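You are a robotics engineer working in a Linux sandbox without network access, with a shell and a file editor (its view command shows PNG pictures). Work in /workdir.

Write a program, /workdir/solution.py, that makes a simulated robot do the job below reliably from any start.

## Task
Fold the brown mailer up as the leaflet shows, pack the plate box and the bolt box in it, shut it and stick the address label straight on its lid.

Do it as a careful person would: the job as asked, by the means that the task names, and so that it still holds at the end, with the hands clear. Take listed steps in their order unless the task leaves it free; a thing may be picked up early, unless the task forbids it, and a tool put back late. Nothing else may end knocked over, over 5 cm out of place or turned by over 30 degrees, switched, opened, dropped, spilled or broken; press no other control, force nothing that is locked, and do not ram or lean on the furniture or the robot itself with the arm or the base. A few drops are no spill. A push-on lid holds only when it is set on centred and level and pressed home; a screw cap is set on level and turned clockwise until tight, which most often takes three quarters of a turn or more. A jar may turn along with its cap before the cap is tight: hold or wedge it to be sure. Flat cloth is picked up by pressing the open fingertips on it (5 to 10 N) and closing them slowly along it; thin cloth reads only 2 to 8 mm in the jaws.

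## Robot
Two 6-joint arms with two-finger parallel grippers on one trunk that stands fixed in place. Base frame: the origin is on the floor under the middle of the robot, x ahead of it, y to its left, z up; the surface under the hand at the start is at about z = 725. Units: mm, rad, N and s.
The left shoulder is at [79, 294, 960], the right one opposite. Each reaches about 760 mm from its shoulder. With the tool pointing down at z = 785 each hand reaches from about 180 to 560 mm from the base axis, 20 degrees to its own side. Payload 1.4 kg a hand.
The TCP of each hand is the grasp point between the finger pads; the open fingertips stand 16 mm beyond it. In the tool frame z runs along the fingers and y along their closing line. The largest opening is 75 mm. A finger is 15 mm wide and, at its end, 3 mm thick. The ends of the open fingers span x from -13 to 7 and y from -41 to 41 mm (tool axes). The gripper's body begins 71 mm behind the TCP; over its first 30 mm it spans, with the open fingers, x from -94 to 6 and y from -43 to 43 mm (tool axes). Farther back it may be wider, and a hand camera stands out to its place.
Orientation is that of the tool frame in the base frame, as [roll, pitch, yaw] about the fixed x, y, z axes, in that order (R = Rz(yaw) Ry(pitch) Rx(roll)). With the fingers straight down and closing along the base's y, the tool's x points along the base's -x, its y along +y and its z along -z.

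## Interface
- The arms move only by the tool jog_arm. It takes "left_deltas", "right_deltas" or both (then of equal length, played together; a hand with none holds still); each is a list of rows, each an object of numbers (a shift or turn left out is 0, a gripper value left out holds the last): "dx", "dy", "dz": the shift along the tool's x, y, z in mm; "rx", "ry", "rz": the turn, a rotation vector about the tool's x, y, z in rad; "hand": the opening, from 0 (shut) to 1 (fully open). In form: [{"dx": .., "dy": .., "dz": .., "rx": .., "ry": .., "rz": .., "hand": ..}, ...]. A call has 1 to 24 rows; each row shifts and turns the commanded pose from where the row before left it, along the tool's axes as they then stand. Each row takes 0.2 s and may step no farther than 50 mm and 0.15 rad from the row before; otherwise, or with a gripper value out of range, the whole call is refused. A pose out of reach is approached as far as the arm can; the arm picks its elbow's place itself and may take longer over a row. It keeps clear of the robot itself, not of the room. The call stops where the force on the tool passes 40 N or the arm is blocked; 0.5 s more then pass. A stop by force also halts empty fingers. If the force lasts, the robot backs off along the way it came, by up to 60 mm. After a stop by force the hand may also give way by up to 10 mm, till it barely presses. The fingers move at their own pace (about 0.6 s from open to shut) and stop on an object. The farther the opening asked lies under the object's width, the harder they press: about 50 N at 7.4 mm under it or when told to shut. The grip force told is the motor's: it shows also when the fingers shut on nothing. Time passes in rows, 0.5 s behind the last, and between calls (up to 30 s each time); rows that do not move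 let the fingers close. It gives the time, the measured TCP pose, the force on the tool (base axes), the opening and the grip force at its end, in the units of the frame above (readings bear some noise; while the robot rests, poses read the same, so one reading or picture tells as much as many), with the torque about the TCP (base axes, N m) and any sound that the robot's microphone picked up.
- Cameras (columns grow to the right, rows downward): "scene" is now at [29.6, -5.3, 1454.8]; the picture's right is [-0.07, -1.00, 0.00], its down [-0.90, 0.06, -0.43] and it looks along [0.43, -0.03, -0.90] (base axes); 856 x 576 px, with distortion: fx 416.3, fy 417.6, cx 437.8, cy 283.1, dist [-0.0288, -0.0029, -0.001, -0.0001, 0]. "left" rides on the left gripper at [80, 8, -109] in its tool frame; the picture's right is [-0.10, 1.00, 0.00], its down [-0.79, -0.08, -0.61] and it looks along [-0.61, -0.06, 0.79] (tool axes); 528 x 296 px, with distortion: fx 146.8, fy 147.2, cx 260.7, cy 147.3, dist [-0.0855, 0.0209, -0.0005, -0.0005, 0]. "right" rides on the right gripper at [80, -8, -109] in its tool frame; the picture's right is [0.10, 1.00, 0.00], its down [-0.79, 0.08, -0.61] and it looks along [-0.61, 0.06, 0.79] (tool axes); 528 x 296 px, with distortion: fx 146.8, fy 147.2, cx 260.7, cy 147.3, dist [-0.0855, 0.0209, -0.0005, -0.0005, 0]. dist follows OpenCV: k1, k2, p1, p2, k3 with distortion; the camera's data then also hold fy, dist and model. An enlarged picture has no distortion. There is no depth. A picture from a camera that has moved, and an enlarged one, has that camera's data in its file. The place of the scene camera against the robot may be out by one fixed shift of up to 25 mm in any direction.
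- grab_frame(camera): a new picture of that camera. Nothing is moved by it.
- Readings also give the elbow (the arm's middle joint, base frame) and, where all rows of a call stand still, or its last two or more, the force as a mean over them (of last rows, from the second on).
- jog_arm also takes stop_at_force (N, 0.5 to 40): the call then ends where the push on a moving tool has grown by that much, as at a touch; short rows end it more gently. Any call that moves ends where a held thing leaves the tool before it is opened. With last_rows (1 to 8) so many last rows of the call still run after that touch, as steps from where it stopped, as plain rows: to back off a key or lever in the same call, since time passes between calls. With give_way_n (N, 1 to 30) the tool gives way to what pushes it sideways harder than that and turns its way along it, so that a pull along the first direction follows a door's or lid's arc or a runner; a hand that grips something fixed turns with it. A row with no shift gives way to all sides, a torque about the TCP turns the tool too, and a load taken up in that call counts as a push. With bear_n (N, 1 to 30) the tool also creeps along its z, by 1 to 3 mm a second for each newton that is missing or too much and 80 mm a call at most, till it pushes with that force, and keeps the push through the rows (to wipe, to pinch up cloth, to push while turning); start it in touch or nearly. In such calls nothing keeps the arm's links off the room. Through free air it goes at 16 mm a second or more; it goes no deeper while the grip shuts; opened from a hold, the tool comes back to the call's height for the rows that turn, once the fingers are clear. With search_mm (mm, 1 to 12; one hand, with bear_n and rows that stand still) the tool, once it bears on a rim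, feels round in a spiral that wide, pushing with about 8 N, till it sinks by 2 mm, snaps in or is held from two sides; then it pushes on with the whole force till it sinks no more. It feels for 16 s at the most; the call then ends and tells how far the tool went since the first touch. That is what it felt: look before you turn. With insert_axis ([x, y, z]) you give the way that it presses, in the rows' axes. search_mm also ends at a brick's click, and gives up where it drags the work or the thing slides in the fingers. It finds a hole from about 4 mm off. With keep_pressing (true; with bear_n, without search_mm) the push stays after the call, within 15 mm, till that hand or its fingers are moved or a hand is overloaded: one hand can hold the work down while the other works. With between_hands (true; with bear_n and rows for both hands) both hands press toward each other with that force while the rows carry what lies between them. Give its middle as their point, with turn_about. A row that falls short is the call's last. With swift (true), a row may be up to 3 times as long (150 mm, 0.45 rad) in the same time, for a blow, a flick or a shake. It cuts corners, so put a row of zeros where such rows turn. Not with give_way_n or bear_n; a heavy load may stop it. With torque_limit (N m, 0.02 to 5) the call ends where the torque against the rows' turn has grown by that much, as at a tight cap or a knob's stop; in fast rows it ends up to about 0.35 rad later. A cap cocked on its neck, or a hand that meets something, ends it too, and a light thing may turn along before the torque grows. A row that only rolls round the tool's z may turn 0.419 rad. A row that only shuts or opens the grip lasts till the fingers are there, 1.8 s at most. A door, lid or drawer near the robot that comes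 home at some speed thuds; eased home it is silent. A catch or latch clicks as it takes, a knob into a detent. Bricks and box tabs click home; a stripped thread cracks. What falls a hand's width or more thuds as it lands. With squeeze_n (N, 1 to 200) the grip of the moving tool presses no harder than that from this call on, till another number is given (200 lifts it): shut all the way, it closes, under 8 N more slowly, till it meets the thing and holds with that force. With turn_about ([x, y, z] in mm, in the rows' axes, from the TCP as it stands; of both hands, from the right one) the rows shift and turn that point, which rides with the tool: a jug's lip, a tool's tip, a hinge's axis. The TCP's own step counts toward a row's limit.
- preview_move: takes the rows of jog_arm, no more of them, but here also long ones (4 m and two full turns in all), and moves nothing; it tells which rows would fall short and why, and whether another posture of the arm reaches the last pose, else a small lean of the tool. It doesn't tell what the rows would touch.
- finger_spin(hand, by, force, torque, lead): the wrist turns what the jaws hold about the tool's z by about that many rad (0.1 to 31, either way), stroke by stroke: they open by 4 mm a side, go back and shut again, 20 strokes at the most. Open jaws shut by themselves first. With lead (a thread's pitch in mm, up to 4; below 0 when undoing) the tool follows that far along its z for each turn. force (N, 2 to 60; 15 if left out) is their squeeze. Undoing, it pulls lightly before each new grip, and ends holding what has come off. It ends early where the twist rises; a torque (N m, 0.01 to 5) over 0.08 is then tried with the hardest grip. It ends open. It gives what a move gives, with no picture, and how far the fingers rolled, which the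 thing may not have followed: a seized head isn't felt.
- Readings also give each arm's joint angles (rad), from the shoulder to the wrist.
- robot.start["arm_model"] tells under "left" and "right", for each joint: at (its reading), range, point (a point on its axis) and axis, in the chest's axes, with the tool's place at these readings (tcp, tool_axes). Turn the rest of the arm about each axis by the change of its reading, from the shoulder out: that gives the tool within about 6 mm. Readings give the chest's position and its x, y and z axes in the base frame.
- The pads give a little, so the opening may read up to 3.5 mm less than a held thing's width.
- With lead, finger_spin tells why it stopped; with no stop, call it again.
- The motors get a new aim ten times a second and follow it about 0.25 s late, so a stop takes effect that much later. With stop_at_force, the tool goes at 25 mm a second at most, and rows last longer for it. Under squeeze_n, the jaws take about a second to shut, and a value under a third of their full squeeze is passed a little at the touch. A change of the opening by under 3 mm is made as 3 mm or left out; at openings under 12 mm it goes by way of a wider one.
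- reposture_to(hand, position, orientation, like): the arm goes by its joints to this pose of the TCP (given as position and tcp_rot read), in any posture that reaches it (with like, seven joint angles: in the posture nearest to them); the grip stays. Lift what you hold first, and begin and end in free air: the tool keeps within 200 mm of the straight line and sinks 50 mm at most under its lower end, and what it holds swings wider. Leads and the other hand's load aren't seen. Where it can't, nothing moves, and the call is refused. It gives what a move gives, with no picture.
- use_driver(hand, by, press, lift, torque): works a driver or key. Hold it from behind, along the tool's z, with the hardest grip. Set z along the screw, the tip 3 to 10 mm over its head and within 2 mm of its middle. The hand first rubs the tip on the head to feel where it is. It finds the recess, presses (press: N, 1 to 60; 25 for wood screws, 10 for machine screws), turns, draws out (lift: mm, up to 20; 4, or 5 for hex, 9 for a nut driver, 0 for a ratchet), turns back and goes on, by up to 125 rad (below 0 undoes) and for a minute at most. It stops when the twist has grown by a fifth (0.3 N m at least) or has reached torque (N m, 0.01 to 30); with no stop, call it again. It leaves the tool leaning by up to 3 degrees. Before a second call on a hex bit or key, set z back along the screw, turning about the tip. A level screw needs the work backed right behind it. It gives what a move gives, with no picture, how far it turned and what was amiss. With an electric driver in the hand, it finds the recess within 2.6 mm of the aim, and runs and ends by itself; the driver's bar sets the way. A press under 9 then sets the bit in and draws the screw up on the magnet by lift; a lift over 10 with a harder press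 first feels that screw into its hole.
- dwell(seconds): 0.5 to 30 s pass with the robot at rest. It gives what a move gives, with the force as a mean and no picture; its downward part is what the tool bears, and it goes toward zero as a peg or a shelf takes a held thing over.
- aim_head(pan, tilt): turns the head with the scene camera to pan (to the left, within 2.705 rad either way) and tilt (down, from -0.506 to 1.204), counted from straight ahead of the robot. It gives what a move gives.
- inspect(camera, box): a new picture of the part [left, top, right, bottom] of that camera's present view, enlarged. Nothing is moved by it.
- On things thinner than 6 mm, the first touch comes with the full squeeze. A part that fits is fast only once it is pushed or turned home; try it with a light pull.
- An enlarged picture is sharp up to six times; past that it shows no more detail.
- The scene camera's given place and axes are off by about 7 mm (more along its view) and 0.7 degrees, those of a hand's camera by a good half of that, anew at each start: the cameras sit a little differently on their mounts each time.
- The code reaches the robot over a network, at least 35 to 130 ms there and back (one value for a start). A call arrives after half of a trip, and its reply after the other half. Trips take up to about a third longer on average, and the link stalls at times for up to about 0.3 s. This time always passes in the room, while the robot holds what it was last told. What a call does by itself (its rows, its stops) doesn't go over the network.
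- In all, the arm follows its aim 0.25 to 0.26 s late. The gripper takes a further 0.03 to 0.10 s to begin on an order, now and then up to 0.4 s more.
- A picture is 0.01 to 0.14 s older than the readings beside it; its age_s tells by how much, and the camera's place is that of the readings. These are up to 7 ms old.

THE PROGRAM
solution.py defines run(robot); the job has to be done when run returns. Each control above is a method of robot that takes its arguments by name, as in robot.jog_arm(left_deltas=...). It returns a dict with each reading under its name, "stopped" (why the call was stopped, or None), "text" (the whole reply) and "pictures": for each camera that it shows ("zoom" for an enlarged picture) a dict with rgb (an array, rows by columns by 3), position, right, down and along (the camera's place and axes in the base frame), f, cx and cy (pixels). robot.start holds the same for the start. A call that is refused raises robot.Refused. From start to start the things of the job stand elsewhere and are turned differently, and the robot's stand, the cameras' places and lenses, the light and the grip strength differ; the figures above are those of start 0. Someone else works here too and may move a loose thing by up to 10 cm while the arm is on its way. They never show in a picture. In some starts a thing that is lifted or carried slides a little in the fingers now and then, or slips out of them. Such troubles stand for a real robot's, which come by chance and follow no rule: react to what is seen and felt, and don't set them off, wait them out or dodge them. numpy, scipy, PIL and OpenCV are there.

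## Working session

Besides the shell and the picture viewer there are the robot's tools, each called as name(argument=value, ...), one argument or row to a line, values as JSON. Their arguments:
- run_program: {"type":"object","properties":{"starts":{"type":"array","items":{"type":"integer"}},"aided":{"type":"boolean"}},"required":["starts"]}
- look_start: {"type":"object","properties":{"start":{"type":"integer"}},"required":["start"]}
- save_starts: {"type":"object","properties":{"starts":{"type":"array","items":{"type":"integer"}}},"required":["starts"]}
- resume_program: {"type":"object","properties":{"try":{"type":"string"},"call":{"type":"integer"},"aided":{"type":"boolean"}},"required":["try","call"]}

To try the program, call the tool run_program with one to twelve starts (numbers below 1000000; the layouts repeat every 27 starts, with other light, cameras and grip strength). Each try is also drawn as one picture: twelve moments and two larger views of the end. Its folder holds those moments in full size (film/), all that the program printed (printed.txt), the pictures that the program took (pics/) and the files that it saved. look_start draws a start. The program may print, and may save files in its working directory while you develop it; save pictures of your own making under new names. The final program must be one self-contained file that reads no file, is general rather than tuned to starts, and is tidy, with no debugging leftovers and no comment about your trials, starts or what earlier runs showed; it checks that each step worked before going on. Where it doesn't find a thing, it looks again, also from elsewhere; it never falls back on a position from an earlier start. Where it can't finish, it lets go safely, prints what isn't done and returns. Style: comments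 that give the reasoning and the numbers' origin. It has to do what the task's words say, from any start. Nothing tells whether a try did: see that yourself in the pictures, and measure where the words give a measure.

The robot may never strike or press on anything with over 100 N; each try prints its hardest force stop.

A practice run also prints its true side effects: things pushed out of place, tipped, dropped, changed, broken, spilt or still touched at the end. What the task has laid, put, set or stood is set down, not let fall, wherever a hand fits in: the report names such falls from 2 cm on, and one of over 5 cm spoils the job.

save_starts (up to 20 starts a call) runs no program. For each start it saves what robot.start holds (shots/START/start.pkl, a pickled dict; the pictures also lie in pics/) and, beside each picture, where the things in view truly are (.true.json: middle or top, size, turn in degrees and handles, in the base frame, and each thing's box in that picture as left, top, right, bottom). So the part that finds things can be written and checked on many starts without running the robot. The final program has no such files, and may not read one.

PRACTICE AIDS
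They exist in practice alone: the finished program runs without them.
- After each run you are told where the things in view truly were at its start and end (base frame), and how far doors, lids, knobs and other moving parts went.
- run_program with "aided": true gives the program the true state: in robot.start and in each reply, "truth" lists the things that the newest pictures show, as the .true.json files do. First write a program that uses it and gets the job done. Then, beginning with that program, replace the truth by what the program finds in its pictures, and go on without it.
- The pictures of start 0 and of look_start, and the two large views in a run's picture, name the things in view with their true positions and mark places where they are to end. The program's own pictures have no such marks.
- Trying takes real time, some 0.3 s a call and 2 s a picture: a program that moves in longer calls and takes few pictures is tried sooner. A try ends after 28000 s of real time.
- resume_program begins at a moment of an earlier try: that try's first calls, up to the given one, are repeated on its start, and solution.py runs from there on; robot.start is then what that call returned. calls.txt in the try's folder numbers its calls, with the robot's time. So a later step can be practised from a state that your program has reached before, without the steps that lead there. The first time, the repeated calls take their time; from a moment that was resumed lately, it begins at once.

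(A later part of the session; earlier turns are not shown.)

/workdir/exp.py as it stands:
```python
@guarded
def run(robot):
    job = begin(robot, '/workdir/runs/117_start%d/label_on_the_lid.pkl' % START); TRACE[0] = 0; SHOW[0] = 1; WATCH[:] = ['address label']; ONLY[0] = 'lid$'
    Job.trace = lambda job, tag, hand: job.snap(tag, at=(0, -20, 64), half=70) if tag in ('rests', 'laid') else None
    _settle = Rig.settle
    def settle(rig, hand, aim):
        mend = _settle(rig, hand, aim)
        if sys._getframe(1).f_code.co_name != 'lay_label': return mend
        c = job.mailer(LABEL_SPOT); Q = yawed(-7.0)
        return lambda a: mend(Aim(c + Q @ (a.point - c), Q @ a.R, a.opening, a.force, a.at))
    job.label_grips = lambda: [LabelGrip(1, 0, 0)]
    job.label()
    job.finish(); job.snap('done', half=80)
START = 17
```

```bash
cd /workdir && ls && wc -l src/*.py && cat build.sh && cat sub.py
```

```text
L
S
V
__pycache__
build.sh
core.py
dev.py
devlayer.py
dry.py
dryall.sh
drysum.py
exp.py
last.sh
lay.py
maps.py
old
pics
prysum.py
runs
shots
solution.py
src
start0
sub.py
t1.py
t10.py
t11.py
t12.py
t13.py
t14.py
t15.py
t16.py
t17.py
t18.py
t19.py
t2.py
t20.py
t21.py
t22.py
t23.py
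t24.py
t3.py
t4.py
t5.py
t6.py
t7.py
t8.py
t9.py
tmp
vis.py
whole.py
wholex.py
why.py
   280 src/a_base.py
   106 src/b_mailer.py
   183 src/c_rig.py
   319 src/d_see.py
   136 src/e_things.py
    52 src/f_label.py
   239 src/g_moves.py
   231 src/m_job.py
   277 src/n_place.py
   283 src/o_fold.py
   212 src/p_pack.py
    55 src/q_shut.py
   129 src/r_label.py
   164 src/s_steps.py
    14 src/z_run.py
  2680 total
#!/bin/bash
# ./build.sh exp.py : core + dev layer + experiment -> solution.py
cd /workdir; cat src/[a-y]_*.py > core.py
if [ -n "$1" ]; then cat core.py devlayer.py $1 > solution.py; else cat core.py src/z_*.py > solution.py; fi
def sub(f,a,b,n=1):
    f='/workdir/src/'+f if '/' not in f and not f.startswith(('dev','dry','exp')) else f
    s=open(f).read(); assert a in s,(f,a[:60]); assert n==0 or s.count(a)==1,('multi',f,a[:60]); open(f,'w').write(s.replace(a,b))
```

```bash
cd /workdir && cat src/s_steps.py src/z_run.py
```

```text
    # ------------------------------------------------------------ the steps and their checks

    def recover(self):
        """Opens the hands a little, backs them out along their fingers and upwards, and parks them."""
        for tries_left in (2, 1, 0):
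            try:
                for hand in sorted(HANDS, key=lambda h: h == self.holding):
                    unloaded = self.rig.here(hand)
                    here = unloaded.moved(0, min(self.rig.opening(hand) + 14, OPEN))
                    ways = [[here.moved(-back * here.R[:, 2]), here.moved(up * UP - back * here.R[:, 2])]
                            for back, up in ((35, 45), (35, 15), (10, 45), (0, 30))]
                    way = max(ways, key=lambda way: min(self.reach(hand, way), 0.03))
                    # A hand at the end of its reach is left to `park`, which takes it back by its joints.
                    if tries_left and here.point[2] < self.table + 260 and np.linalg.norm(here.point - self.home(hand).point) > 40:
                        self.rig.go({hand: [unloaded] + [here] * 3 + way * int(self.reach(hand, way) > -0.03)}, step=12, squeeze_n=200)
                self.holding = None
                self.park()
                return
            except Blocked as reason:
                self.note(f"BLOCKED recover: {reason}")
                if not tries_left:
                    raise GiveUp("an arm is stuck") from None

    def review(self, *doubts, place=(6, 2)):
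        """Measures the mailer anew, and searches for it if it is not where it was."""
        before = self.mailer, self.angles
        options = [(self.look(*doubts, place=place), self.mailer, self.angles)]
        # Some 60 % or more of the outline are found where the mailer is, and 10 % by chance.
        for aside, enough in ((400, 0.6), (560, 0.35)):
            if max(option[0] for option in options) > enough:
                break
            self.release()
            self.park(aside)
            for shapes in itertools.product(*[(shapes[0], shapes[len(shapes) // 2], shapes[-1]) for shapes in doubts[:1]]):
                self.mailer, self.angles = before[0], {**before[1], **dict(*shapes)}
                self.mailer = self.search(self.view("scene"))[0]
                options.append((self.look(*doubts, place=(15, 4)), self.mailer, self.angles))
                if options[-1][0] > 0.7:
                    break
        matched, self.mailer, self.angles = max(options, key=lambda option: option[0])
        if matched < 0.35:
            raise GiveUp("the mailer is not to be seen")

    def ensure(self, what, done, step, *doubts, tries=4):
        """Takes `step` till a look at the mailer shows that it is `done`."""
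        for count in range(tries + 1):
            if done():
                return
            if count == tries:
                raise GiveUp(what)
            self.begun(what, count)
            try:
                step()
                self.park()
            except Blocked as reason:
                self.note(f"BLOCKED {what}: {reason}")
                self.trace("blocked", "left")
                self.recover()
            self.review(*doubts)

    def persist(self, step):
        """Takes up a step again if a move between its checked parts was stopped. What is done is not redone."""
        for _ in range(3):
            try:
                return step()
            except Blocked as reason:
                self.note(f"BLOCKED step: {reason}")
                trouble = str(reason)
                self.recover()
        raise GiveUp(trouble)

    def finish(self):
        """Leaves the hands clear."""
        try:
            self.release()
            self.park()
        except Blocked:
            with contextlib.suppress(GiveUp):
                self.recover()

    def begun(self, what, count):
        pass

    def get_ready(self):
        for seed in (1, 2, 3):
            self.park()
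            self.find_mailer()
            self.note_room()
            if self.calibrate(seed):
                self.look()
                self.note_room()
                return
        raise GiveUp("the hands' cameras do not show the mailer")

    def note_room(self):
        view = self.view("scene")
        self.edge, self.things["leaflet"] = locate_edge(view, self.table), locate_leaflet(view, self.table)
        self.survey(list(SIZES))
        self.park()

    def within(self, low, high, crease):
        return lambda: low <= self.bent(crease) <= high

    def fold_walls(self):
        # The inner side walls can be pried only while nothing else stands in the hand's way.
        for hand in HANDS:
            inner = f"{hand} inner"
            pries = [Pry(hand, crease(inner, {}), 61, way * AWAY, lean) for lean in (22, 40) for way in (1, -1)]
            self.ensure(f"the {hand} side does not come off the table", lambda: self.raised(inner), lambda: self.start_flap(inner, pries, 0), tries=6)
        self.ensure("the front wall does not stand", self.within(66, 110, "front"), self.fold_front, sweep("front", 0, 100, 10), tries=6)
        self.ensure("the back wall does not stand", self.within(66, 110, "back"), self.fold_back, sweep("back", 0, 100, 10),
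                    *[sweep(f"{hand} wing", -20, 40) for hand in HANDS], *[sweep(f"{hand} back ear", -40, 20) for hand in HANDS], tries=6)

    def fold_side(self, hand):
        move, wing = SideRoll(hand), f"{hand} wing"
        walls = [sweep(wall, 60, 100, 10) for wall in ("back", "front")]

        def attempt():
            ears = together(move.ear, self.handle() or move.stand)
            if min(self.bent(f"{hand} {wall} ear") for wall in ("back", "front")) < 72:
                self.arrange(together(ears, move.work) if self.best_place(together(ears, move.work))[1] > 5 else ears)
            for wall, shapes in zip(("back", "front"), walls):
                ear = f"{hand} {wall} ear"
                self.ensure(f"the {ear} is not folded in", self.within(72, 115, ear), lambda: self.fold_ear(hand, wall),
                            sweep(ear, -40, 120), shapes, sweep(wing, -20, 60))
            for wall, shapes in zip(("back", "front"), walls):
                self.ensure(f"the {wall} wall has sunk", self.within(73, 115, wall), lambda: self.right_wall(hand, wall), shapes, sweep(wing, -20, 60))
            self.ensure(f"the {wing} is in the way", self.within(-40, 14, wing), lambda: self.flatten_wing(hand), sweep(wing, -20, 60))
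            if not self.locked:
                self.release()
            self.begun(f"{hand} side roll", 0)
            self.close_side(hand)
        self.ensure(f"the {hand} side wall is not locked", lambda: hand in self.locked, attempt,
                    [move.shape(up, over) for up in (0, 25, 50, 70) for over in (25, 50, 80, 110, 140)], *walls, tries=5)

    def pack_boxes(self):
        for name in ("plate box", "bolt box"):
            self.ensure(f"the {name} is not packed", lambda: self.stowed(name), lambda: self.pack(name), tries=5)

    def shut(self):
        """Shuts the box at a place where the label can be laid on it too."""
        for hand in HANDS:
            wing = f"{hand} wing"
            self.ensure(f"the {wing} is not folded in", self.within(78, 110, wing), lambda: self.fold_wing(hand), sweep(wing, -20, 120))
        shutting = together(TuckFold(self.angles).work, LidFold({**self.angles, "tuck": 68}).work, {"right": [front_grip()]})
        self.arrange(*[together(shutting, grip.work) for grip in self.label_grips()])
        self.ensure("the tuck is not folded", lambda: self.bent("tuck") > 50, self.fold_tuck, sweep("lid", -30, 30, 10), sweep("tuck", 0, 100))
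        self.ensure("the lid is not shut", lambda: self.bent("lid") > 70, self.fold_lid, sweep("lid", 0, 90, 10))
        self.press_lid()

    def press_lid(self):
        self.ensure("the lid does not stay shut", lambda: self.bent("lid") > 86, lambda: self.dab([vec(0, -35, 64)], 11), sweep("lid", 60, 90, 10))

    def label(self):
        self.ensure("the label is not on the lid", self.labelled, self.stick_label, tries=5)
        label, pressed = self.blocks["label"], []
        spots = [self.mailer.local(label(x, y, 0)) for y in (25, 0, -25) for x in (-30, 0, 30)]
        self.ensure("the label is not pressed on", lambda: pressed, lambda: pressed.append(self.dab(spots, 11)), sweep("lid", 70, 90, 10))
        self.press_lid()
        self.survey(["label"])
        # Straight, to a careful eye, is within 5 degrees.
        if abs(wrap(self.blocks["label"].yaw - self.mailer.yaw)) > 5:
            raise GiveUp("the label does not lie straight")


def run(robot):
    job = Job(robot)
    steps = {"find the mailer": job.get_ready, "raise front and back wall": job.fold_walls,
             "fold the left side": lambda: job.fold_side("left"), "fold the right side": lambda: job.fold_side("right"),
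             "pack the boxes": job.pack_boxes, "shut the box": job.shut, "stick the label on": job.label}
    for count, step in enumerate(steps.values()):
        try:
            job.persist(step)
        except GiveUp as reason:
            print(f"Stopped because {reason}. Not done: {', '.join(list(steps)[count:])}.")
            break
    job.finish()
```

```bash
cd /workdir && cat src/o_fold.py
```

```text
    def track(self, hand, aims, stride=2, slack=np.inf, **options):
        """Plays pushes a few at a time, each time making up for how far the soft arm has fallen short.
        That is done along the push only: friction ties the finger to the card in the other ways."""
        bias = 0.0
        for k in range(0, len(aims), stride):
            part = aims[k:k + stride]
            self.play(hand, [a.moved(bias * unit(a.force), force=a.force) for a in part], **options)
            miss = part[-1].point - self.mailer.local(self.rig.tip(hand, part[-1].at))
            way = unit(part[-1].force)
            bias = np.clip(bias + 0.7 * miss @ way * (not self.dry), -20, 20)
            self.trace(f"miss {miss} bias {bias:.0f}", hand)
            if np.linalg.norm(miss - min(miss @ way, 0) * way) > slack:
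                raise Blocked("the finger is held back")

    def pry(self, move, roll, shift):
        """Rolls the hand by `roll` degrees, standing `shift` mm farther out. Tells whether the flap then
        presses on the finger."""
        rig, hand, stand, inner, wide = self.rig, move.hand, move.stand.moved(shift * move.hinge.flat), move.inner, move.wide
        axis, push = self.mailer.R @ np.cross(move.hinge.flat, move.hinge.raised), -20 * UP
        # The squeeze draws the inner fingertip towards the crease, so the arm pulls against that.
        pull = push - 5 * self.mailer.R @ move.hinge.flat
        rolled = lambda angle, opening, force: Aim(pivot.point, turn(axis * np.radians(angle)) @ pivot.R, opening, force, inner(max(opening, move.length + 2)))
        self.play(hand, [stand.moved(8 * UP)], step=8)
        miss = (stand.point - self.mailer.local(rig.tip(hand, stand.at))) * (1 - UP)
        both = Aim(stand.tcp + move.R @ inner(0) + miss, move.R, wide, at=inner(0))
        self.play(hand, [both.moved(3 * UP), both, both.moved(0, force=-10 * UP)], step=8)
        for _ in range(2):
            rig.go({hand: rig.here(hand, inner(0.8 * wide)).moved(0, force=push)}, step=8)
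        # The inner fingertip slides at about 14 N. The jaws are told an opening at which they press so
        # hard with that tip still inside the crease; left to shut, they would draw it onto the flap.
        rig.go({hand: [rig.aims[hand].moved(0, move.length + spare, pull) for spare in (4, 4, 0.5, 0.5)]}, squeeze_n=200)
        pivot = rig.here(hand, inner(move.length + 2))
        rig.go({hand: [rolled(a, move.length + (0.5 if a < 20 else -2.6), pull) for a in np.linspace(0, roll, 8)]}, swing=0.05)
        risen = rig.squeeze(hand) > 1.5
        rig.go({hand: [rolled(roll, wide, push)] * 2 + [rolled(a, wide, push / 2) for a in np.linspace(roll, 1, 4)]}, swing=0.1)
        self.let_go(hand, 14)
        return risen or self.dry

    def start_flap(self, name, moves, nips):
        """Pries the named flap in one of the given ways, while the other hand holds the base. The first
        hold on the edge is only as deep as the card is thick, so a stiff flap is raised a little first, in
        up to `nips` goes; then the finger can take it from lower down. Tells whether it stays up."""
        move = moves[self.arrange(*[move.work for move in moves])]
        self.hold(OTHER[move.hand], BASE, lambda x, y: abs(x + 40 * SIDE[move.hand]) + abs(y), move.work[move.hand], force=15)
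        self.travel(move.hand, move.stand.moved(25 * UP).placed(self.mailer))
        shifts = itertools.islice(itertools.cycle((-1, -4, 2, -2, 0)), self.tried.count(name), None)
        self.tried.append(name)
        self.practise(name, move)
        any(self.pry(move, 26, next(shifts)) for _ in range(nips))
        self.pry(move, 44, -1 if nips else next(shifts))
        self.let_go(move.hand)
        self.let_go(OTHER[move.hand])
        self.angles[name] = 18
        self.park()
        self.review(sweep(name, 0, 40))
        return self.raised(name)

    def practise(self, name, move):
        pass

    def raised(self, name):
        """A pried flap springs back to 16 degrees or more; the look can take a flat one for up to 11."""
        return name in self.tried and self.bent(name) > 12

    def fold_front(self):
        pries = [Pry(hand, crease("front", {}, x=SIDE[hand] * 45), 62, vec(-SIDE[hand], 0, 0), 35) for hand in HANDS]
        if self.bent("front") < 25 and not self.start_flap("front", pries, 6):
            return
        moves = [FrontFold(hand, self.bent("front")) for hand in HANDS]
        move = moves[self.arrange(*[move.work for move in moves])]
        hand = move.hand
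        self.travel(hand, move.entry[0].placed(self.mailer))
        self.hold(OTHER[hand], BASE, lambda x, y: abs(x + SIDE[hand] * 30) + 2 * y, move.work[hand], move.shapes, force=22)
        self.play(hand, move.entry, step=10)
        self.track(hand, move.arc, step=10)
        self.rig.wait(8)
        self.trace("over", hand)
        self.play(hand, move.out, step=15)
        self.angles["front"] = 81
        self.let_go(OTHER[hand])

    def fold_back(self):
        ready = lambda move: not move.flat or self.bent(f"{move.hand} wing") > 25

        def score(move):
            pry = np.inf if ready(move) else max(self.best_place(pry.work)[0] for pry in move.pries)
            return min(pry, self.best_place(move.work)[0]) - 6 * self.tried.count(move.hand)
        move = max((BackFold(hand, self.angles) for hand in HANDS), key=score)
        hand, grip = move.hand, move.grip
        self.tried.append(hand)
        if not ready(move) and not self.start_flap(f"{hand} wing", move.pries, 1):
            return
        self.arrange(move.work)
        self.travel(hand, move.entry[0].placed(self.mailer))
        self.hold(OTHER[hand], BASE, lambda x, y: abs(x) - 2 * y, move.first[::2], [{"back": a} for a in (70, 86)])
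        self.play(hand, move.entry, step=10)
        self.play(hand, move.pinch[:-1], step=10)
        self.play(hand, move.pinch[-1:] * 3, squeeze_n=12)
        self.trace("pinched", hand)
        self.track(hand, move.first, step=12)
        self.trace("up", hand)
        # The lid would come down on a hand that stands on the base, so that hand moves to the side flap.
        self.play(hand, [grip(a) for a in (74, 64, 54, 44)], step=20)
        self.let_go(OTHER[hand], 70)
        self.angles["back"] = 44
        self.hold(OTHER[hand], FLAPS[OTHER[hand]], lambda x, y: abs(x), move.second[::2], [{"back": a} for a in (90, 110, 125, move.over)])
        self.track(hand, move.second, step=12)
        self.rig.wait(8)
        self.trace("over", hand)
        self.play(hand, [grip(a) for a in np.linspace(move.over, 82, 7)], step=20)
        self.play(hand, [grip(82).moved(0, 30)] * 2, squeeze_n=200)
        self.play(hand, [grip(82).moved(-60 * grip(82).R[:, 2], 30)], step=15)
        self.angles.update({"back": 81, f"{hand} wing": 5})
        self.let_go(OTHER[hand])

    def pusher(self, hand, stations):
        """Aims for a shut fingertip at each station (point, push, the card's shape there; mailer frame).
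        Of all chains of attitudes, it takes the one that keeps best clear of card, things and joint limits."""
        rig, R = self.rig, self.mailer.R @ ATTITUDES
        other, costs = rig.balls(OTHER[hand]), []
        for k, (point, push, shape) in enumerate(stations):
            tree = cKDTree(np.vstack([self.mailer(card_points(shape)), *self.things.values()]))
            # Neither edge of the triangular finger may pass through the card.
            edges = np.vstack([R @ edge for edge in (vec(0, 0, -1), unit(vec(-1, 0, -1)))])
            crossed = Card(self.mailer, shape).cast(self.mailer(point), edges).min(1).reshape(2, -1).min(0) < 100
            cost = np.where(crossed, np.inf, 0.0)
            # The first station must also be open to a hand that comes in along its fingers.
            for back in (0,) if k else (0, 25, 55):
                tcp = self.mailer(point) - np.einsum("nij,nj->ni", R, leading(ATTITUDES, push)) - back * R[..., 2]
                margin = rig.margin(hand, tcp, R)
                cost += np.where(margin > 0.08, (40 * np.maximum(0.35 - margin, 0)) ** 2, np.inf)
                good = np.isfinite(cost)
                centres, radii = balls = arm_balls(rig.arms[hand], tcp[good], R[good], 0)
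                free = np.minimum(tree.query(centres, distance_upper_bound=70)[0], centres[..., 2] - self.table) - radii
                # The farther a part is from the fingertip, the less sure its place.
                need = np.minimum(0.35 * (np.linalg.norm(centres - self.mailer(point), axis=-1) - 10), 25)
                cost[good] += (np.maximum(need - free, 0) ** 2 * 8 / (np.maximum(need, 0) + 3)).max(1) + np.maximum(45 - gap(balls, other), 0) ** 2
            costs.append(cost)
        chain, total = cheapest_chain(costs, SWING_COST)
        self.note(f"pusher cost {total:.0f}", *[f"{np.degrees(np.arctan2(*R[1::-1, 2])):.0f}/{np.degrees(np.arccos(-R[2, 2])):.0f}/{np.degrees(np.arctan2(*R[1::-1, 0])):.0f}" for R in ATTITUDES[chain]])
        return [Aim(point, R, 0, push, leading(R, push)) for (point, push, _), R in zip(stations, ATTITUDES[chain])]

    def push_flap(self, hand, name, over, rest, spot, force, seconds=5):
        """Pushes the standing flap `name` to the angle `over` by a finger on `spot` (panel, x, y), keeps it
        there till the crease has set, and backs out. It should spring back to `rest`."""
        if self.locked:
            self.hold_wall()
        elif not self.holding:
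            self.hold(OTHER[hand], FLAPS[OTHER[hand]], lambda x, y: abs(x), force=18)
        start = self.angles.get(name, 0)
        way = np.sign(over - start)

        def station(angle, behind, force):
            shape = {**self.angles, name: angle}
            point, normal = outside(shape, *spot, behind if way > 0 else -behind - CARD)
            return point, way * force * normal, shape
        angles = np.linspace(start + 5 * way, over, int(abs(over - start) / 14) + 2)
        first, *arc = self.pusher(hand, [station(start, 18, 1e-3)] + [station(a, 0, force) for a in angles])
        clear = first.moved(-55 * first.R[:, 2])
        self.approach(hand, clear)
        self.play(hand, [first], step=15)
        self.track(hand, arc, 3, step=12)
        self.rig.wait(seconds)
        self.play(hand, [a.moved(0) for a in arc[::-1]] + [first, clear], step=25)
        self.angles[name] = rest
        self.trace("done", hand)

    def fold_ear(self, hand, wall):
        name = f"{hand} {wall} ear"
        self.push_flap(hand, name, 158, 90, (name, SIDE[hand] * 149, 86 if wall == "back" else -86), 1.0)

    def right_wall(self, hand, wall):
        spot = (f"{hand} wing", SIDE[hand] * 128, 195) if wall == "back" else ("front", SIDE[hand] * 70, -108)
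        self.push_flap(hand, wall, 96, 79, spot, 1.0 if wall == "back" else 3.0, 1)

    def flatten_wing(self, hand):
        name = f"{hand} wing"
        self.push_flap(hand, name, -15, 0, (name, SIDE[hand] * 135, 195), 1.2, 4)

    def roll_side(self, hand):
        move = SideRoll(hand, self.bent(f"{hand} outer"), self.bent(f"{hand} top", f"{hand} inner"))
        rig, root = self.rig, move.root
        self.arrange(together(move.work, self.handle() or move.stand))
        self.travel(hand, move.entry[0].placed(self.mailer))
        if self.locked:
            self.hold_wall()
        else:
            self.hold(OTHER[hand], BASE, lambda x, y: abs(x + 50 * SIDE[hand]) + abs(y), move.work[hand], [move.shape(90, 90)], force=18)
        self.look()
        self.play(hand, move.entry, step=10)
        # On its right way the finger keeps within 10 mm of its aims.
        self.track(hand, move.lift, 4, slack=18, step=12)
        self.trace("lifted", hand)
        self.track(hand, move.bend, slack=18, step=10)
        # The inner wall passes the ears only while the outer one stands within 84 to 91 degrees.
        for shift in np.outer((0, 3, -3, 6, -6), root.flat):
            bias = np.zeros(3)
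            for aim in move.close[:-3]:
                for _ in range(3):
                    self.play(hand, [aim.moved(bias + shift, force=aim.force)], step=6)
                    miss = aim.point + shift - self.mailer.local(rig.tip(hand, fingertip(aim.R, root.flat, rig.opening(hand))))
                    bias = np.clip(bias + 0.8 * miss * (1, 0, 0.6) * (not self.dry), (-15, 0, -5), (15, 0, 8))
                    if abs(miss[0]) < 1.6 and miss[2] > -4:
                        break
                if miss[2] < -8:
                    self.trace(f"jam {miss}", hand)
                    break
            else:
                break
        self.play(hand, [a.moved(bias * (1, 0, 0) + shift, force=a.force) for a in move.close[-3:]], step=6)
        return move

    def latch_side(self, move, latched):
        """Rolling the hand about its palm works as a cam, and brings the tabs over their slots."""
        rig, hand = self.rig, move.hand
        x, y = self.mailer.local(rig.tip(hand, PALM))[0], move.palm[1]

        def press(roll, force, squeeze, opening=0):
            """The hand sinks as the wall gives, so the force is fed forward from where it has got to.
            In calls of over three rows the robot takes a hand that presses and does not move for blocked."""
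            palm = np.clip(self.mailer.local(rig.tip(hand, PALM)), (x, y - 9, 0), (x, y + 5, np.inf))
            aim = Aim(palm, move.attitude(roll), opening, -force * UP, PALM).placed(self.mailer)
            if rig.margin(hand, *rig.arms[hand].command(aim)) > 0.02 or roll < 10:
                rig.go({hand: [aim] * 2}, step=8, swing=0.04, batch=3, squeeze_n=squeeze)
            return palm[2] - self.mailer.local(rig.tip(hand, PALM))[2]
        press(0, 8, 35, 13)
        for force, squeeze in ((22, 24), (23, 32), (25, 24), (25, 32), (27, 32)):
            for part in (0.5, 0.8, 1, 1, 1, 1):
                if latched() or press(7, part * force, 9) < 2.5 and part == 1:
                    break
            # Outer wall, ears and inner wall read 9 mm or more.
            if rig.opening(hand) < 7.5 and not latched() and not self.dry:
                raise Blocked("the side wall is not between the fingers")
            for roll in (3, 9, 14, 19, 23, 27):
                if not latched():
                    press(roll, force, squeeze)
        self.trace(f"latch {roll} {force} clicks {rig.clicks}", hand)
        rig.clicks += self.dry
        if not latched():
            raise Blocked("the tabs do not click")
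        # The tabs click as they enter, and a straight press drives them home. The load comes off
        # before the jaws open, or the hand would drop onto the wall.
        last, wide = rig.aims[hand], max(rig.opening(hand) + 4, 22)
        rig.go({hand: [last.moved(0, force=-4 * UP)] + [last.moved(0, wide, -4 * UP)] * 2}, step=12, batch=3)
        for force in (6, 16, 24):
            press(3, force, 200, 22)
        # The hand stays on the finished wall, to hold the box and to move it.
        self.release()
        press(3, 14, 200, 4)
        press(8, 14, 200, 4)
        self.holding = hand

    def close_side(self, hand):
        """The tabs' click is the proof of a locked wall; its folds hide each other from the camera."""
        clicks = self.rig.clicks

        def latched():
            if self.rig.clicks > clicks:
                self.locked.add(hand)
                self.angles.update(locked_shape([hand]))
            return hand in self.locked
        try:
            self.latch_side(self.roll_side(hand), latched)
        finally:
            latched()

    def release(self):
        """Takes the hand that holds the mailer off it."""
        rig, hand = self.rig, self.holding
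        if not hand:
            return
        aim = rig.aims[hand]
        if np.array_equal(aim.at, PALM):
            # The fingers reach deep down both faces of the wall, so they leave it in their own plane.
            rig.go({hand: aim.moved(0, force=-4 * UP)}, step=12, batch=3)
            here = rig.here(hand, PALM).moved(0, 44)
            up = unit(UP - here.R[:, 1] * here.R[2, 1])
            rig.go({hand: [here.moved(0, force=-4 * UP)] * 3 + [here, here.moved(25 * up)]}, step=8)
        elif rig.opening(hand) < 20:
            rig.go({hand: [aim.moved(0)] + [aim.moved(0, 26)] * 2}, step=8)
        self.let_go(hand, 70)
        self.travel(hand, self.home(hand))
```

```bash
cd /workdir && cat src/n_place.py
```

```text
    # ------------------------------------------------------------ holding the card down

    def holder(self, hand, panel, cost, work=(), shapes=()):
        """The best way for `hand` to stand with both fingertips on the rectangle `panel` (mailer frame), and
        its score. It keeps clear of the other hand's aims `work` and of the card as it is and in all `shapes`.
        `cost` rates a spot in mm."""
        rig, (x0, x1, y0, y1), z = self.rig, panel, CARD
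        options = []
        for stance, tilt, azimuth in itertools.product((62,), (0, 12, 24, 36), range(0, 360, 30)):
            for camera in (azimuth, azimuth + 180) if tilt else (azimuth,):
                R = pointing(azimuth, tilt, camera)
                dx, dy = np.abs(R[:2, 1]) * stance / 2 + 8
                if x1 - x0 > 2 * dx and y1 - y0 > 2 * dy:
                    options += [Aim((x, y, z), R, stance) for x in np.arange(x0 + dx, x1 - dx, 15)
                                for y in np.linspace(y0 + dy, y1 - dy, 5)]
        price = np.array([0.1 * cost(*a.point[:2]) + 0.35 * np.degrees(np.arccos(-a.R[2, 2])) for a in options])
        tcp, R = stack(options)
        margin = np.minimum(rig.margin(hand, self.mailer(tcp), self.mailer.R @ R), (self.mailer(tcp)[:, 0] - self.edge - 25) / 100)
        other, work = rig.arms[OTHER[hand]], [a.placed(self.mailer) for a in work] + [rig.aims[OTHER[hand]]]
        poses = [pose for a in work for pose in ((a.tcp, a.R), other.true(*other.command(a)))]
        balls = arm_balls(other, *map(np.array, zip(*poses)), max(a.opening or 0 for a in work))
        worker = cKDTree(balls[0].reshape(-1, 3)), np.tile(balls[1], len(poses))
        cards = np.vstack([card_points({**self.angles, **shape}) for shape in ({}, *shapes)])
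        tree = cKDTree(np.vstack([self.mailer(cards[cards[:, 2] > z + 7]), *self.things.values()]))
        best = -1e9, None, 0, 0
        for i in sorted(np.flatnonzero(margin > 0.15), key=lambda i: price[i]):
            if 30 - price[i] < best[0]:
                break
            aim = options[i].placed(self.mailer)
            centres, radii = rig.balls(hand, aim, aim.opening)
            pressed = rig.arms[hand].command(aim.moved(0, force=-26 * UP))
            if rig.margin(hand, *pressed) < 0.08:
                continue
            distance, nearest = worker[0].query([centres, arm_balls(rig.arms[hand], *pressed, aim.opening)[0]], 12)
            between = ((distance - worker[1][nearest]).min((0, 2)) - radii).min() - 3
            free = (tree.query([centres, centres + 25 * UP])[0] - radii).min() - 5
            score = min(between, 40) / 2 + 5 * min(between - 10, 0) + min(free, 20) / 2 + 5 * min(free - 7, 0) - price[i]
            if score > best[0]:
                best = score, options[i], free, between
        if best[1]:
            self.note(f"holder {hand} free {best[2]:.0f} apart {best[3]:.0f} at {best[1].point} z {best[1].R[:, 2] * 10} x {best[1].R[:, 0] * 10}")
        return best[:2]

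    def hold(self, hand, *wishes, force=26):
        """Holds the card down; the wishes are those of `holder`."""
        stand = self.holder(hand, *wishes)[1]
        if stand is None:
            raise Blocked("no place to hold the card down")
        self.approach(hand, stand.moved(25 * UP))
        self.rig.press(hand, stand.placed(self.mailer), force)
        self.holding = hand

    def let_go(self, hand, rise=30):
        aim, self.holding = self.rig.aims[hand], None if self.holding == hand else self.holding
        self.rig.go({hand: [aim.moved(0), aim.moved(rise * UP)]}, step=15)

    # ------------------------------------------------------------ placing the mailer

    def space(self, frames):
        """How far (mm) the card would be from other things and from the robot's trunk, and its base from
        the table's edge, at each frame."""
        outline = frames(card_points(self.angles)[::5, None])
        distance = np.minimum(self.obstacles(card=False).query(outline, distance_upper_bound=60)[0], outline[..., 0] - 110).min(0)
        corners = frames(np.array(list(itertools.product(BASE[:2], BASE[2:], [0])))[:, None])
        return np.minimum(np.minimum(distance, 60), corners[..., 0].min(0) - self.edge + 15)

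    def rate(self, frames, work):
        """The room (mm; 100 for a radian from the arms' limits) that `work` would have with the mailer at each frame."""
        rig, card, room = self.rig, cKDTree(card_points(self.angles)), self.space(frames) + 5
        # To brush a box that is yet to be packed does no harm, so the boxes count as 6 mm lower.
        things = cKDTree(np.vstack([cloud - 6 * UP * ("box" in name) for name, cloud in self.things.items()]))
        for hand in HANDS:
            arm = rig.arms[hand]
            if hand not in work and not self.locked:
                # It will have to hold the base down, which it can to 620 mm from its first joint.
                room = np.minimum(room, (620 - np.linalg.norm((frames(50 * SIDE[hand], 0, 0) - arm.foot)[:, :2], axis=1)) / 2)
            for step in work.get(hand, ()):
                live = np.flatnonzero(room > -15)
                aim = step.placed(frames[live])
                centres, radii = arm_balls(arm, aim.tcp, aim.R, step.opening)
                rooms = [room[live], 100 * rig.margin(hand, aim.tcp, aim.R), 100 * rig.margin(hand, *arm.command(aim)) + 4,
                         (things.query(centres, distance_upper_bound=80)[0] - radii).min(1),
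                         (card.query(frames[live].local(np.swapaxes(centres[:, -LINKS:], 0, 1)), distance_upper_bound=80)[0].T - radii[-LINKS:]).min(1) + 10]
                if step.tcp[2] < 25 and step.force[2] < -5:
                    rooms.append(aim.tcp[:, 0] - self.edge - 25)
                room[live] = np.min(rooms, 0)
        return room

    def worth(self, frames, work):
        """The room for `work`, where more than 20 mm add little and less than 10 count threefold."""
        return np.interp(self.rate(frames, work), (-100, 10, 20, 35), (-320, 10, 20, 26))

    def best_place(self, work):
        """The best frame for `work` that is not needlessly far away: its score, its worth and the frame."""
        def rated(*axes):
            x, y, yaw = np.reshape(np.meshgrid(*axes, indexing="ij"), (3, -1))
            places = Frame(np.c_[x, y, 0 * x + self.table], yaw)
            way = 0.03 * np.linalg.norm(places.origin - self.mailer.origin, axis=1) + 0.08 * np.abs(wrap(yaw - self.mailer.yaw))
            return places, self.worth(places, together(work, self.handle())), way
        grid = range(340, 520, 15), range(-180, 350, 20), range(-130, -45, 8)
        places, worth, way = rated(*grid)
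        # Places beyond a narrow pass between other things are second best, those cut off a last resort.
        space, detour = self.space(places), 0
        for width, price in ((8, 12), (2, 45)):
            regions = ndimage.label((space > width).reshape([*map(len, grid)]), np.ones((3, 3, 3)))[0].ravel()
            detour = detour + price * (regions != regions[np.where(space > width, way, np.inf).argmin()])
        best = (worth - way - detour).argmax()
        steps = np.linspace(-1, 1, 7)
        places, worth, way = rated(places.origin[best, 0] + 15 * steps, places.origin[best, 1] + 20 * steps, places.yaw[best] + 8 * steps)
        return (worth - way).max() - detour[best], worth[(worth - way).argmax()], places[(worth - way).argmax()]

    def arrange(self, *works):
        """Moves the mailer, if need be, to where one of the `works` has room, and gives that work's number."""
        goal = None
        self.sight([name for name in SIZES if name in self.things])
        for count in range(12):
            here = np.array([self.worth(self.mailer[None], work)[0] for work in works])
            if here.max() < 14 and goal is None:
                _, best, goal = max(map(self.best_place, works[:6]), key=lambda option: option[0])
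            if goal is None or here.max() > min(best - 4, 14) - count:
                break
            self.note(f"arrange from {self.mailer.origin[:2]} {self.mailer.yaw:.0f} worth {here} to {goal.origin[:2]} {goal.yaw:.0f} worth {best:.0f}")
            try:
                (self.drag if self.handle() else self.slide)(self.route(goal))
            except Blocked as reason:
                self.note(f"BLOCKED arrange: {reason}")
                self.recover()
            self.review(place=(10, 4))
        self.note(f"arranged {self.mailer.origin[:2]} {self.mailer.yaw:.0f} worth {here}")
        if here.max() < -15:
            raise Blocked("there is no room")
        return int(here.argmax())

    def handle(self):
        """The pinch on a wall by which the box can be dragged, as work; none if it has to be slid."""
        if self.holding and self.rig.aims[self.holding].opening < 10:
            return {self.holding: [self.rig.aims[self.holding].placed(self.mailer.inverse())]}
        if self.bent("lid") > 45:
            return {}
        return {"right": [front_grip()]} if len(self.locked) == 2 else {hand: [side_grip(hand)] for hand in self.locked}

    def hold_wall(self):
        """Pinches the wall that is the box's handle, and presses it down."""
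        if self.holding:
            return
        (hand, (grip,)), = self.handle().items()
        self.approach(hand, grip.moved(55 * UP))
        self.play(hand, [grip], step=12)
        self.play(hand, [grip.moved(0, 0)] * 4, squeeze_n=30)
        self.rig.go({hand: self.rig.here(hand).moved(0, 0, -14 * UP)}, step=8, squeeze_n=200)
        self.holding = hand

    def bent(self, *creases):
        return sum(self.angles.get(name, 0.0) for name in creases)

    def route(self, goal):
        """Frames that lead the mailer to `goal` past the other things. It may turn either way round."""
        start, best = self.mailer, (np.inf,)
        shifts = np.array(list(itertools.product(range(-120, 121, 15), range(-120, 121, 15), [0])), float)
        links = (np.linalg.norm(shifts[:, None] - shifts, axis=-1) / 10) ** 2
        spin = wrap(goal.yaw - start.yaw)
        for angle in [spin] + [spin - 360 * np.sign(spin)] * int(abs(spin) > 90):
            parts = np.linspace(0, 1, int(max(abs(angle) / 10, np.linalg.norm(goal.origin - start.origin) / 25)) + 3)
            stations = [Frame(start.origin + (goal.origin - start.origin) * t + shifts, np.full(len(shifts), start.yaw + angle * t)) for t in parts]
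            costs = [np.maximum(20 - self.space(f), 0) ** 2 + np.maximum(10 - self.rate(f, self.handle()), 0) ** 2 / 3 + 4 for f in stations]
            costs[0] = costs[-1] = np.where(shifts.any(1), np.inf, 0)
            chain, cost = cheapest_chain(costs, links)
            best = min(best, (cost, [f[i] for f, i in zip(stations, chain)]), key=lambda b: b[0])
        self.note(f"route cost {best[0]:.0f} space {min(self.space(f[None])[0] for f in best[1]):.0f}")
        return best[1]

    def footholds(self, hand, stroke):
        """The best ways for a shut fingertip to stand on level card while the mailer goes through the frames
        `stroke`. For each its room (mm), its spot in the mailer's frame, and its aims as one array."""
        rig, poses, spots = self.rig, panel_poses(self.angles), []
        for name, (R, t) in poses.items():
            low, high = SAMPLES[name].min(0) + 22, SAMPLES[name].max(0) - 22
            if abs(R[2, 2]) > cos(4) and (low < high)[:2].all() and "wing" not in name:
                spots += [R @ vec(x, y, 0) + t + CARD / 2 * UP for x in (low[0], high[0]) for y in (low[1], high[1])]
        cards, things, options = card_points(self.angles), self.obstacles(card=False), []
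        ways = [(0, 0), (90, 0), (0, 15), (0, 30)] + [(SIDE[hand] * a, t) for a in (45, 90) for t in (15, 30)]
        # Hands on spots close together have to lean apart.
        for spot, choice in itertools.product(spots, (ways, ways[-1:])):
            raised, best = cKDTree(np.vstack([cards[cards[:, 2] > spot[2] + 7], 999 * UP])), (-np.inf,)
            for (azimuth, tilt), camera in itertools.product(choice, (0, 180)):
                R = pointing(azimuth, tilt, azimuth + camera)
                aim = Aim(stroke(spot), np.tile(R, (len(stroke.yaw), 1, 1)), 0)
                room = min(100 * rig.margin(hand, aim.tcp, aim.R).min(), aim.point[:, 0].min() - self.edge - 15, 25)
                if room - tilt / 6 > max(best[0], 0):
                    pulling = rig.arms[hand].command(aim.moved(0, force=7 * unit(np.gradient(aim.point, axis=0)) - 13 * UP))
                    centres, radii = rig.balls(hand, aim, 0)
                    free = np.minimum(things.query(centres)[0], raised.query(stroke.local(np.swapaxes(centres, 0, 1)))[0].T)
                    room = min(room, (free - radii).min(), 100 * rig.margin(hand, *pulling).min())
                    best = max(best, (room - tilt / 6, spot, aim), key=lambda b: b[0])
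            options += [best] * int(best[0] > 2)
        return options

    def slide(self, frames):
        """Draws the mailer along the first few of `frames` by a fingertip of each hand. One hand alone cannot
        steer it, since the card rubs on the table as far out as its panels reach; it can only bring it nearer."""
        rig = self.rig
        self.release()
        self.park()
        worth = lambda left, right: min(left[0], right[0], 15) + min(np.linalg.norm(left[1] - right[1]), 280) / 8
        between = lambda left, right: gap(rig.balls("left", left[2], 0), rig.balls("right", right[2], 0)).min()
        for count in (7, 5, 3, 2, 4):
            stroke = Frame([f.origin for f in frames[:count]], [f.yaw for f in frames[:count]])
            options = {hand: self.footholds(hand, stroke) for hand in HANDS}
            pairs = sorted(itertools.product(*options.values()), key=lambda p: -worth(*p))
            stands = next((dict(zip(HANDS, p)) for p in pairs[:400] if worth(*p) > 24 and between(*p) > 45), None)
            if stands:
                break
        else:
            singles = [{hand: option} for hand in HANDS for option in options[hand]]
            if not singles:
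                raise Blocked("the mailer is out of reach")
            middle = card_points(self.angles).mean(0)
            stands = min(singles, key=lambda single: sum(np.linalg.norm(spot - middle) for _, spot, _ in single.values()))
        self.note(f"slide {len(stroke.yaw)} of {len(frames)}", *[f"{h} {p[0]:.0f} {p[1][:2]} {p[2].R[0, :, 2] * 10}" for h, p in stands.items()])
        ways = {hand: [Aim(point, aim.R[0], 0) for point in aim.point] for hand, (_, _, aim) in stands.items()}
        for hand, way in ways.items():
            self.approach(hand, way[0].moved(25 * UP).placed(self.mailer.inverse()))
        try:
            self.draw(ways, 13)
        finally:
            self.mailer = min(frames[:count], key=lambda f: sum(np.linalg.norm(f(spot) - rig.tip(hand)) for hand, (_, spot, _) in stands.items()))
        self.park()

    def draw(self, ways, force=11):
        """Stands each hand of {hand: aims} on its first aim, and draws what lies under it along the others."""
        rig, bias, plans = self.rig, {hand: np.zeros(3) for hand in ways}, {}
        heading = lambda way: way / (np.linalg.norm(way) + 2)
        for hand, way in ways.items():
            rig.press(hand, way[0], force)
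            # The joints' play takes up about 8 mm before a fingertip moves.
            plan = [(two.moved(8 * heading(two.point - one.point)), heading(two.point - one.point)) for one, two in zip(way, way[1:])]
            plans[hand] = plan + plan[-1:] * 7

        # The friction on the table, about 0.35, bends the soft arms back by 6 mm a newton. It is fed forward,
        # and what they still lag adds to the pull, up to what the fingertips' own friction can give.
        def pulling(hand, aim):
            pull = 0.35 * force * heading(lag(hand, aim)) + bias[hand]
            return aim.moved(0, force=pull * min(0.62 * force / (np.linalg.norm(pull) + 1e-9), 1) - force * UP)
        lag = lambda hand, aim: (aim.point - rig.tip(hand, aim.at)) * (1 - UP)
        for stage in zip(*plans.values()):
            rig.go({hand: pulling(hand, aim) for hand, (aim, _) in zip(ways, stage)}, step=12)
            for hand, (aim, _) in zip(ways, stage):
                bias[hand] = 0.9 * bias[hand] + 0.15 * lag(hand, aim) * (not self.dry)
            if all(lag(hand, plan[-1][0]) @ plan[-1][1] < 2.5 and step is plan[-1] for step, (hand, plan) in zip(stage, plans.items())):
                break
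        self.note("slid", *[f"miss {lag(h, plans[h][-1][0])} bias {bias[h]}" for h in ways])
        # Bent arms would shoot the load on as they lift.
        rest = {hand: rig.here(hand, way[0].at).moved(0, 0) for hand, way in ways.items()}
        rig.go({hand: [aim.moved(0, force=-force * UP), aim, aim.moved(30 * UP)] for hand, aim in rest.items()}, step=15)

    def drag(self, frames):
        """Moves the box along `frames` by the wall that a hand holds."""
        self.park()
        self.hold_wall()
        rig, hand = self.rig, self.holding
        held = rig.aims[hand]
        grip = rig.here(hand, held.at).moved(0, held.opening, -3 * UP).placed(self.mailer.inverse())
        rig.go({hand: [grip.placed(frame) for frame in frames]}, step=15, swing=0.06)
        rig.go({hand: rig.aims[hand].moved(0, force=held.force)}, step=8)
        self.mailer = frames[-1]

    # ------------------------------------------------------------ folding

    def play(self, hand, aims, **options):
        """Plays aims given in the mailer's frame. A hand that holds the card down leans against their push."""
        paths = {hand: [a.placed(self.mailer) for a in aims]}
        if self.holding == OTHER[hand]:
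            stand = self.rig.aims[self.holding]
            paths[self.holding] = [stand.moved(0, force=stand.force * UP - 0.7 * a.force * (1 - UP))
                                   for a in paths[hand]]
        self.rig.go(paths, **options)
```

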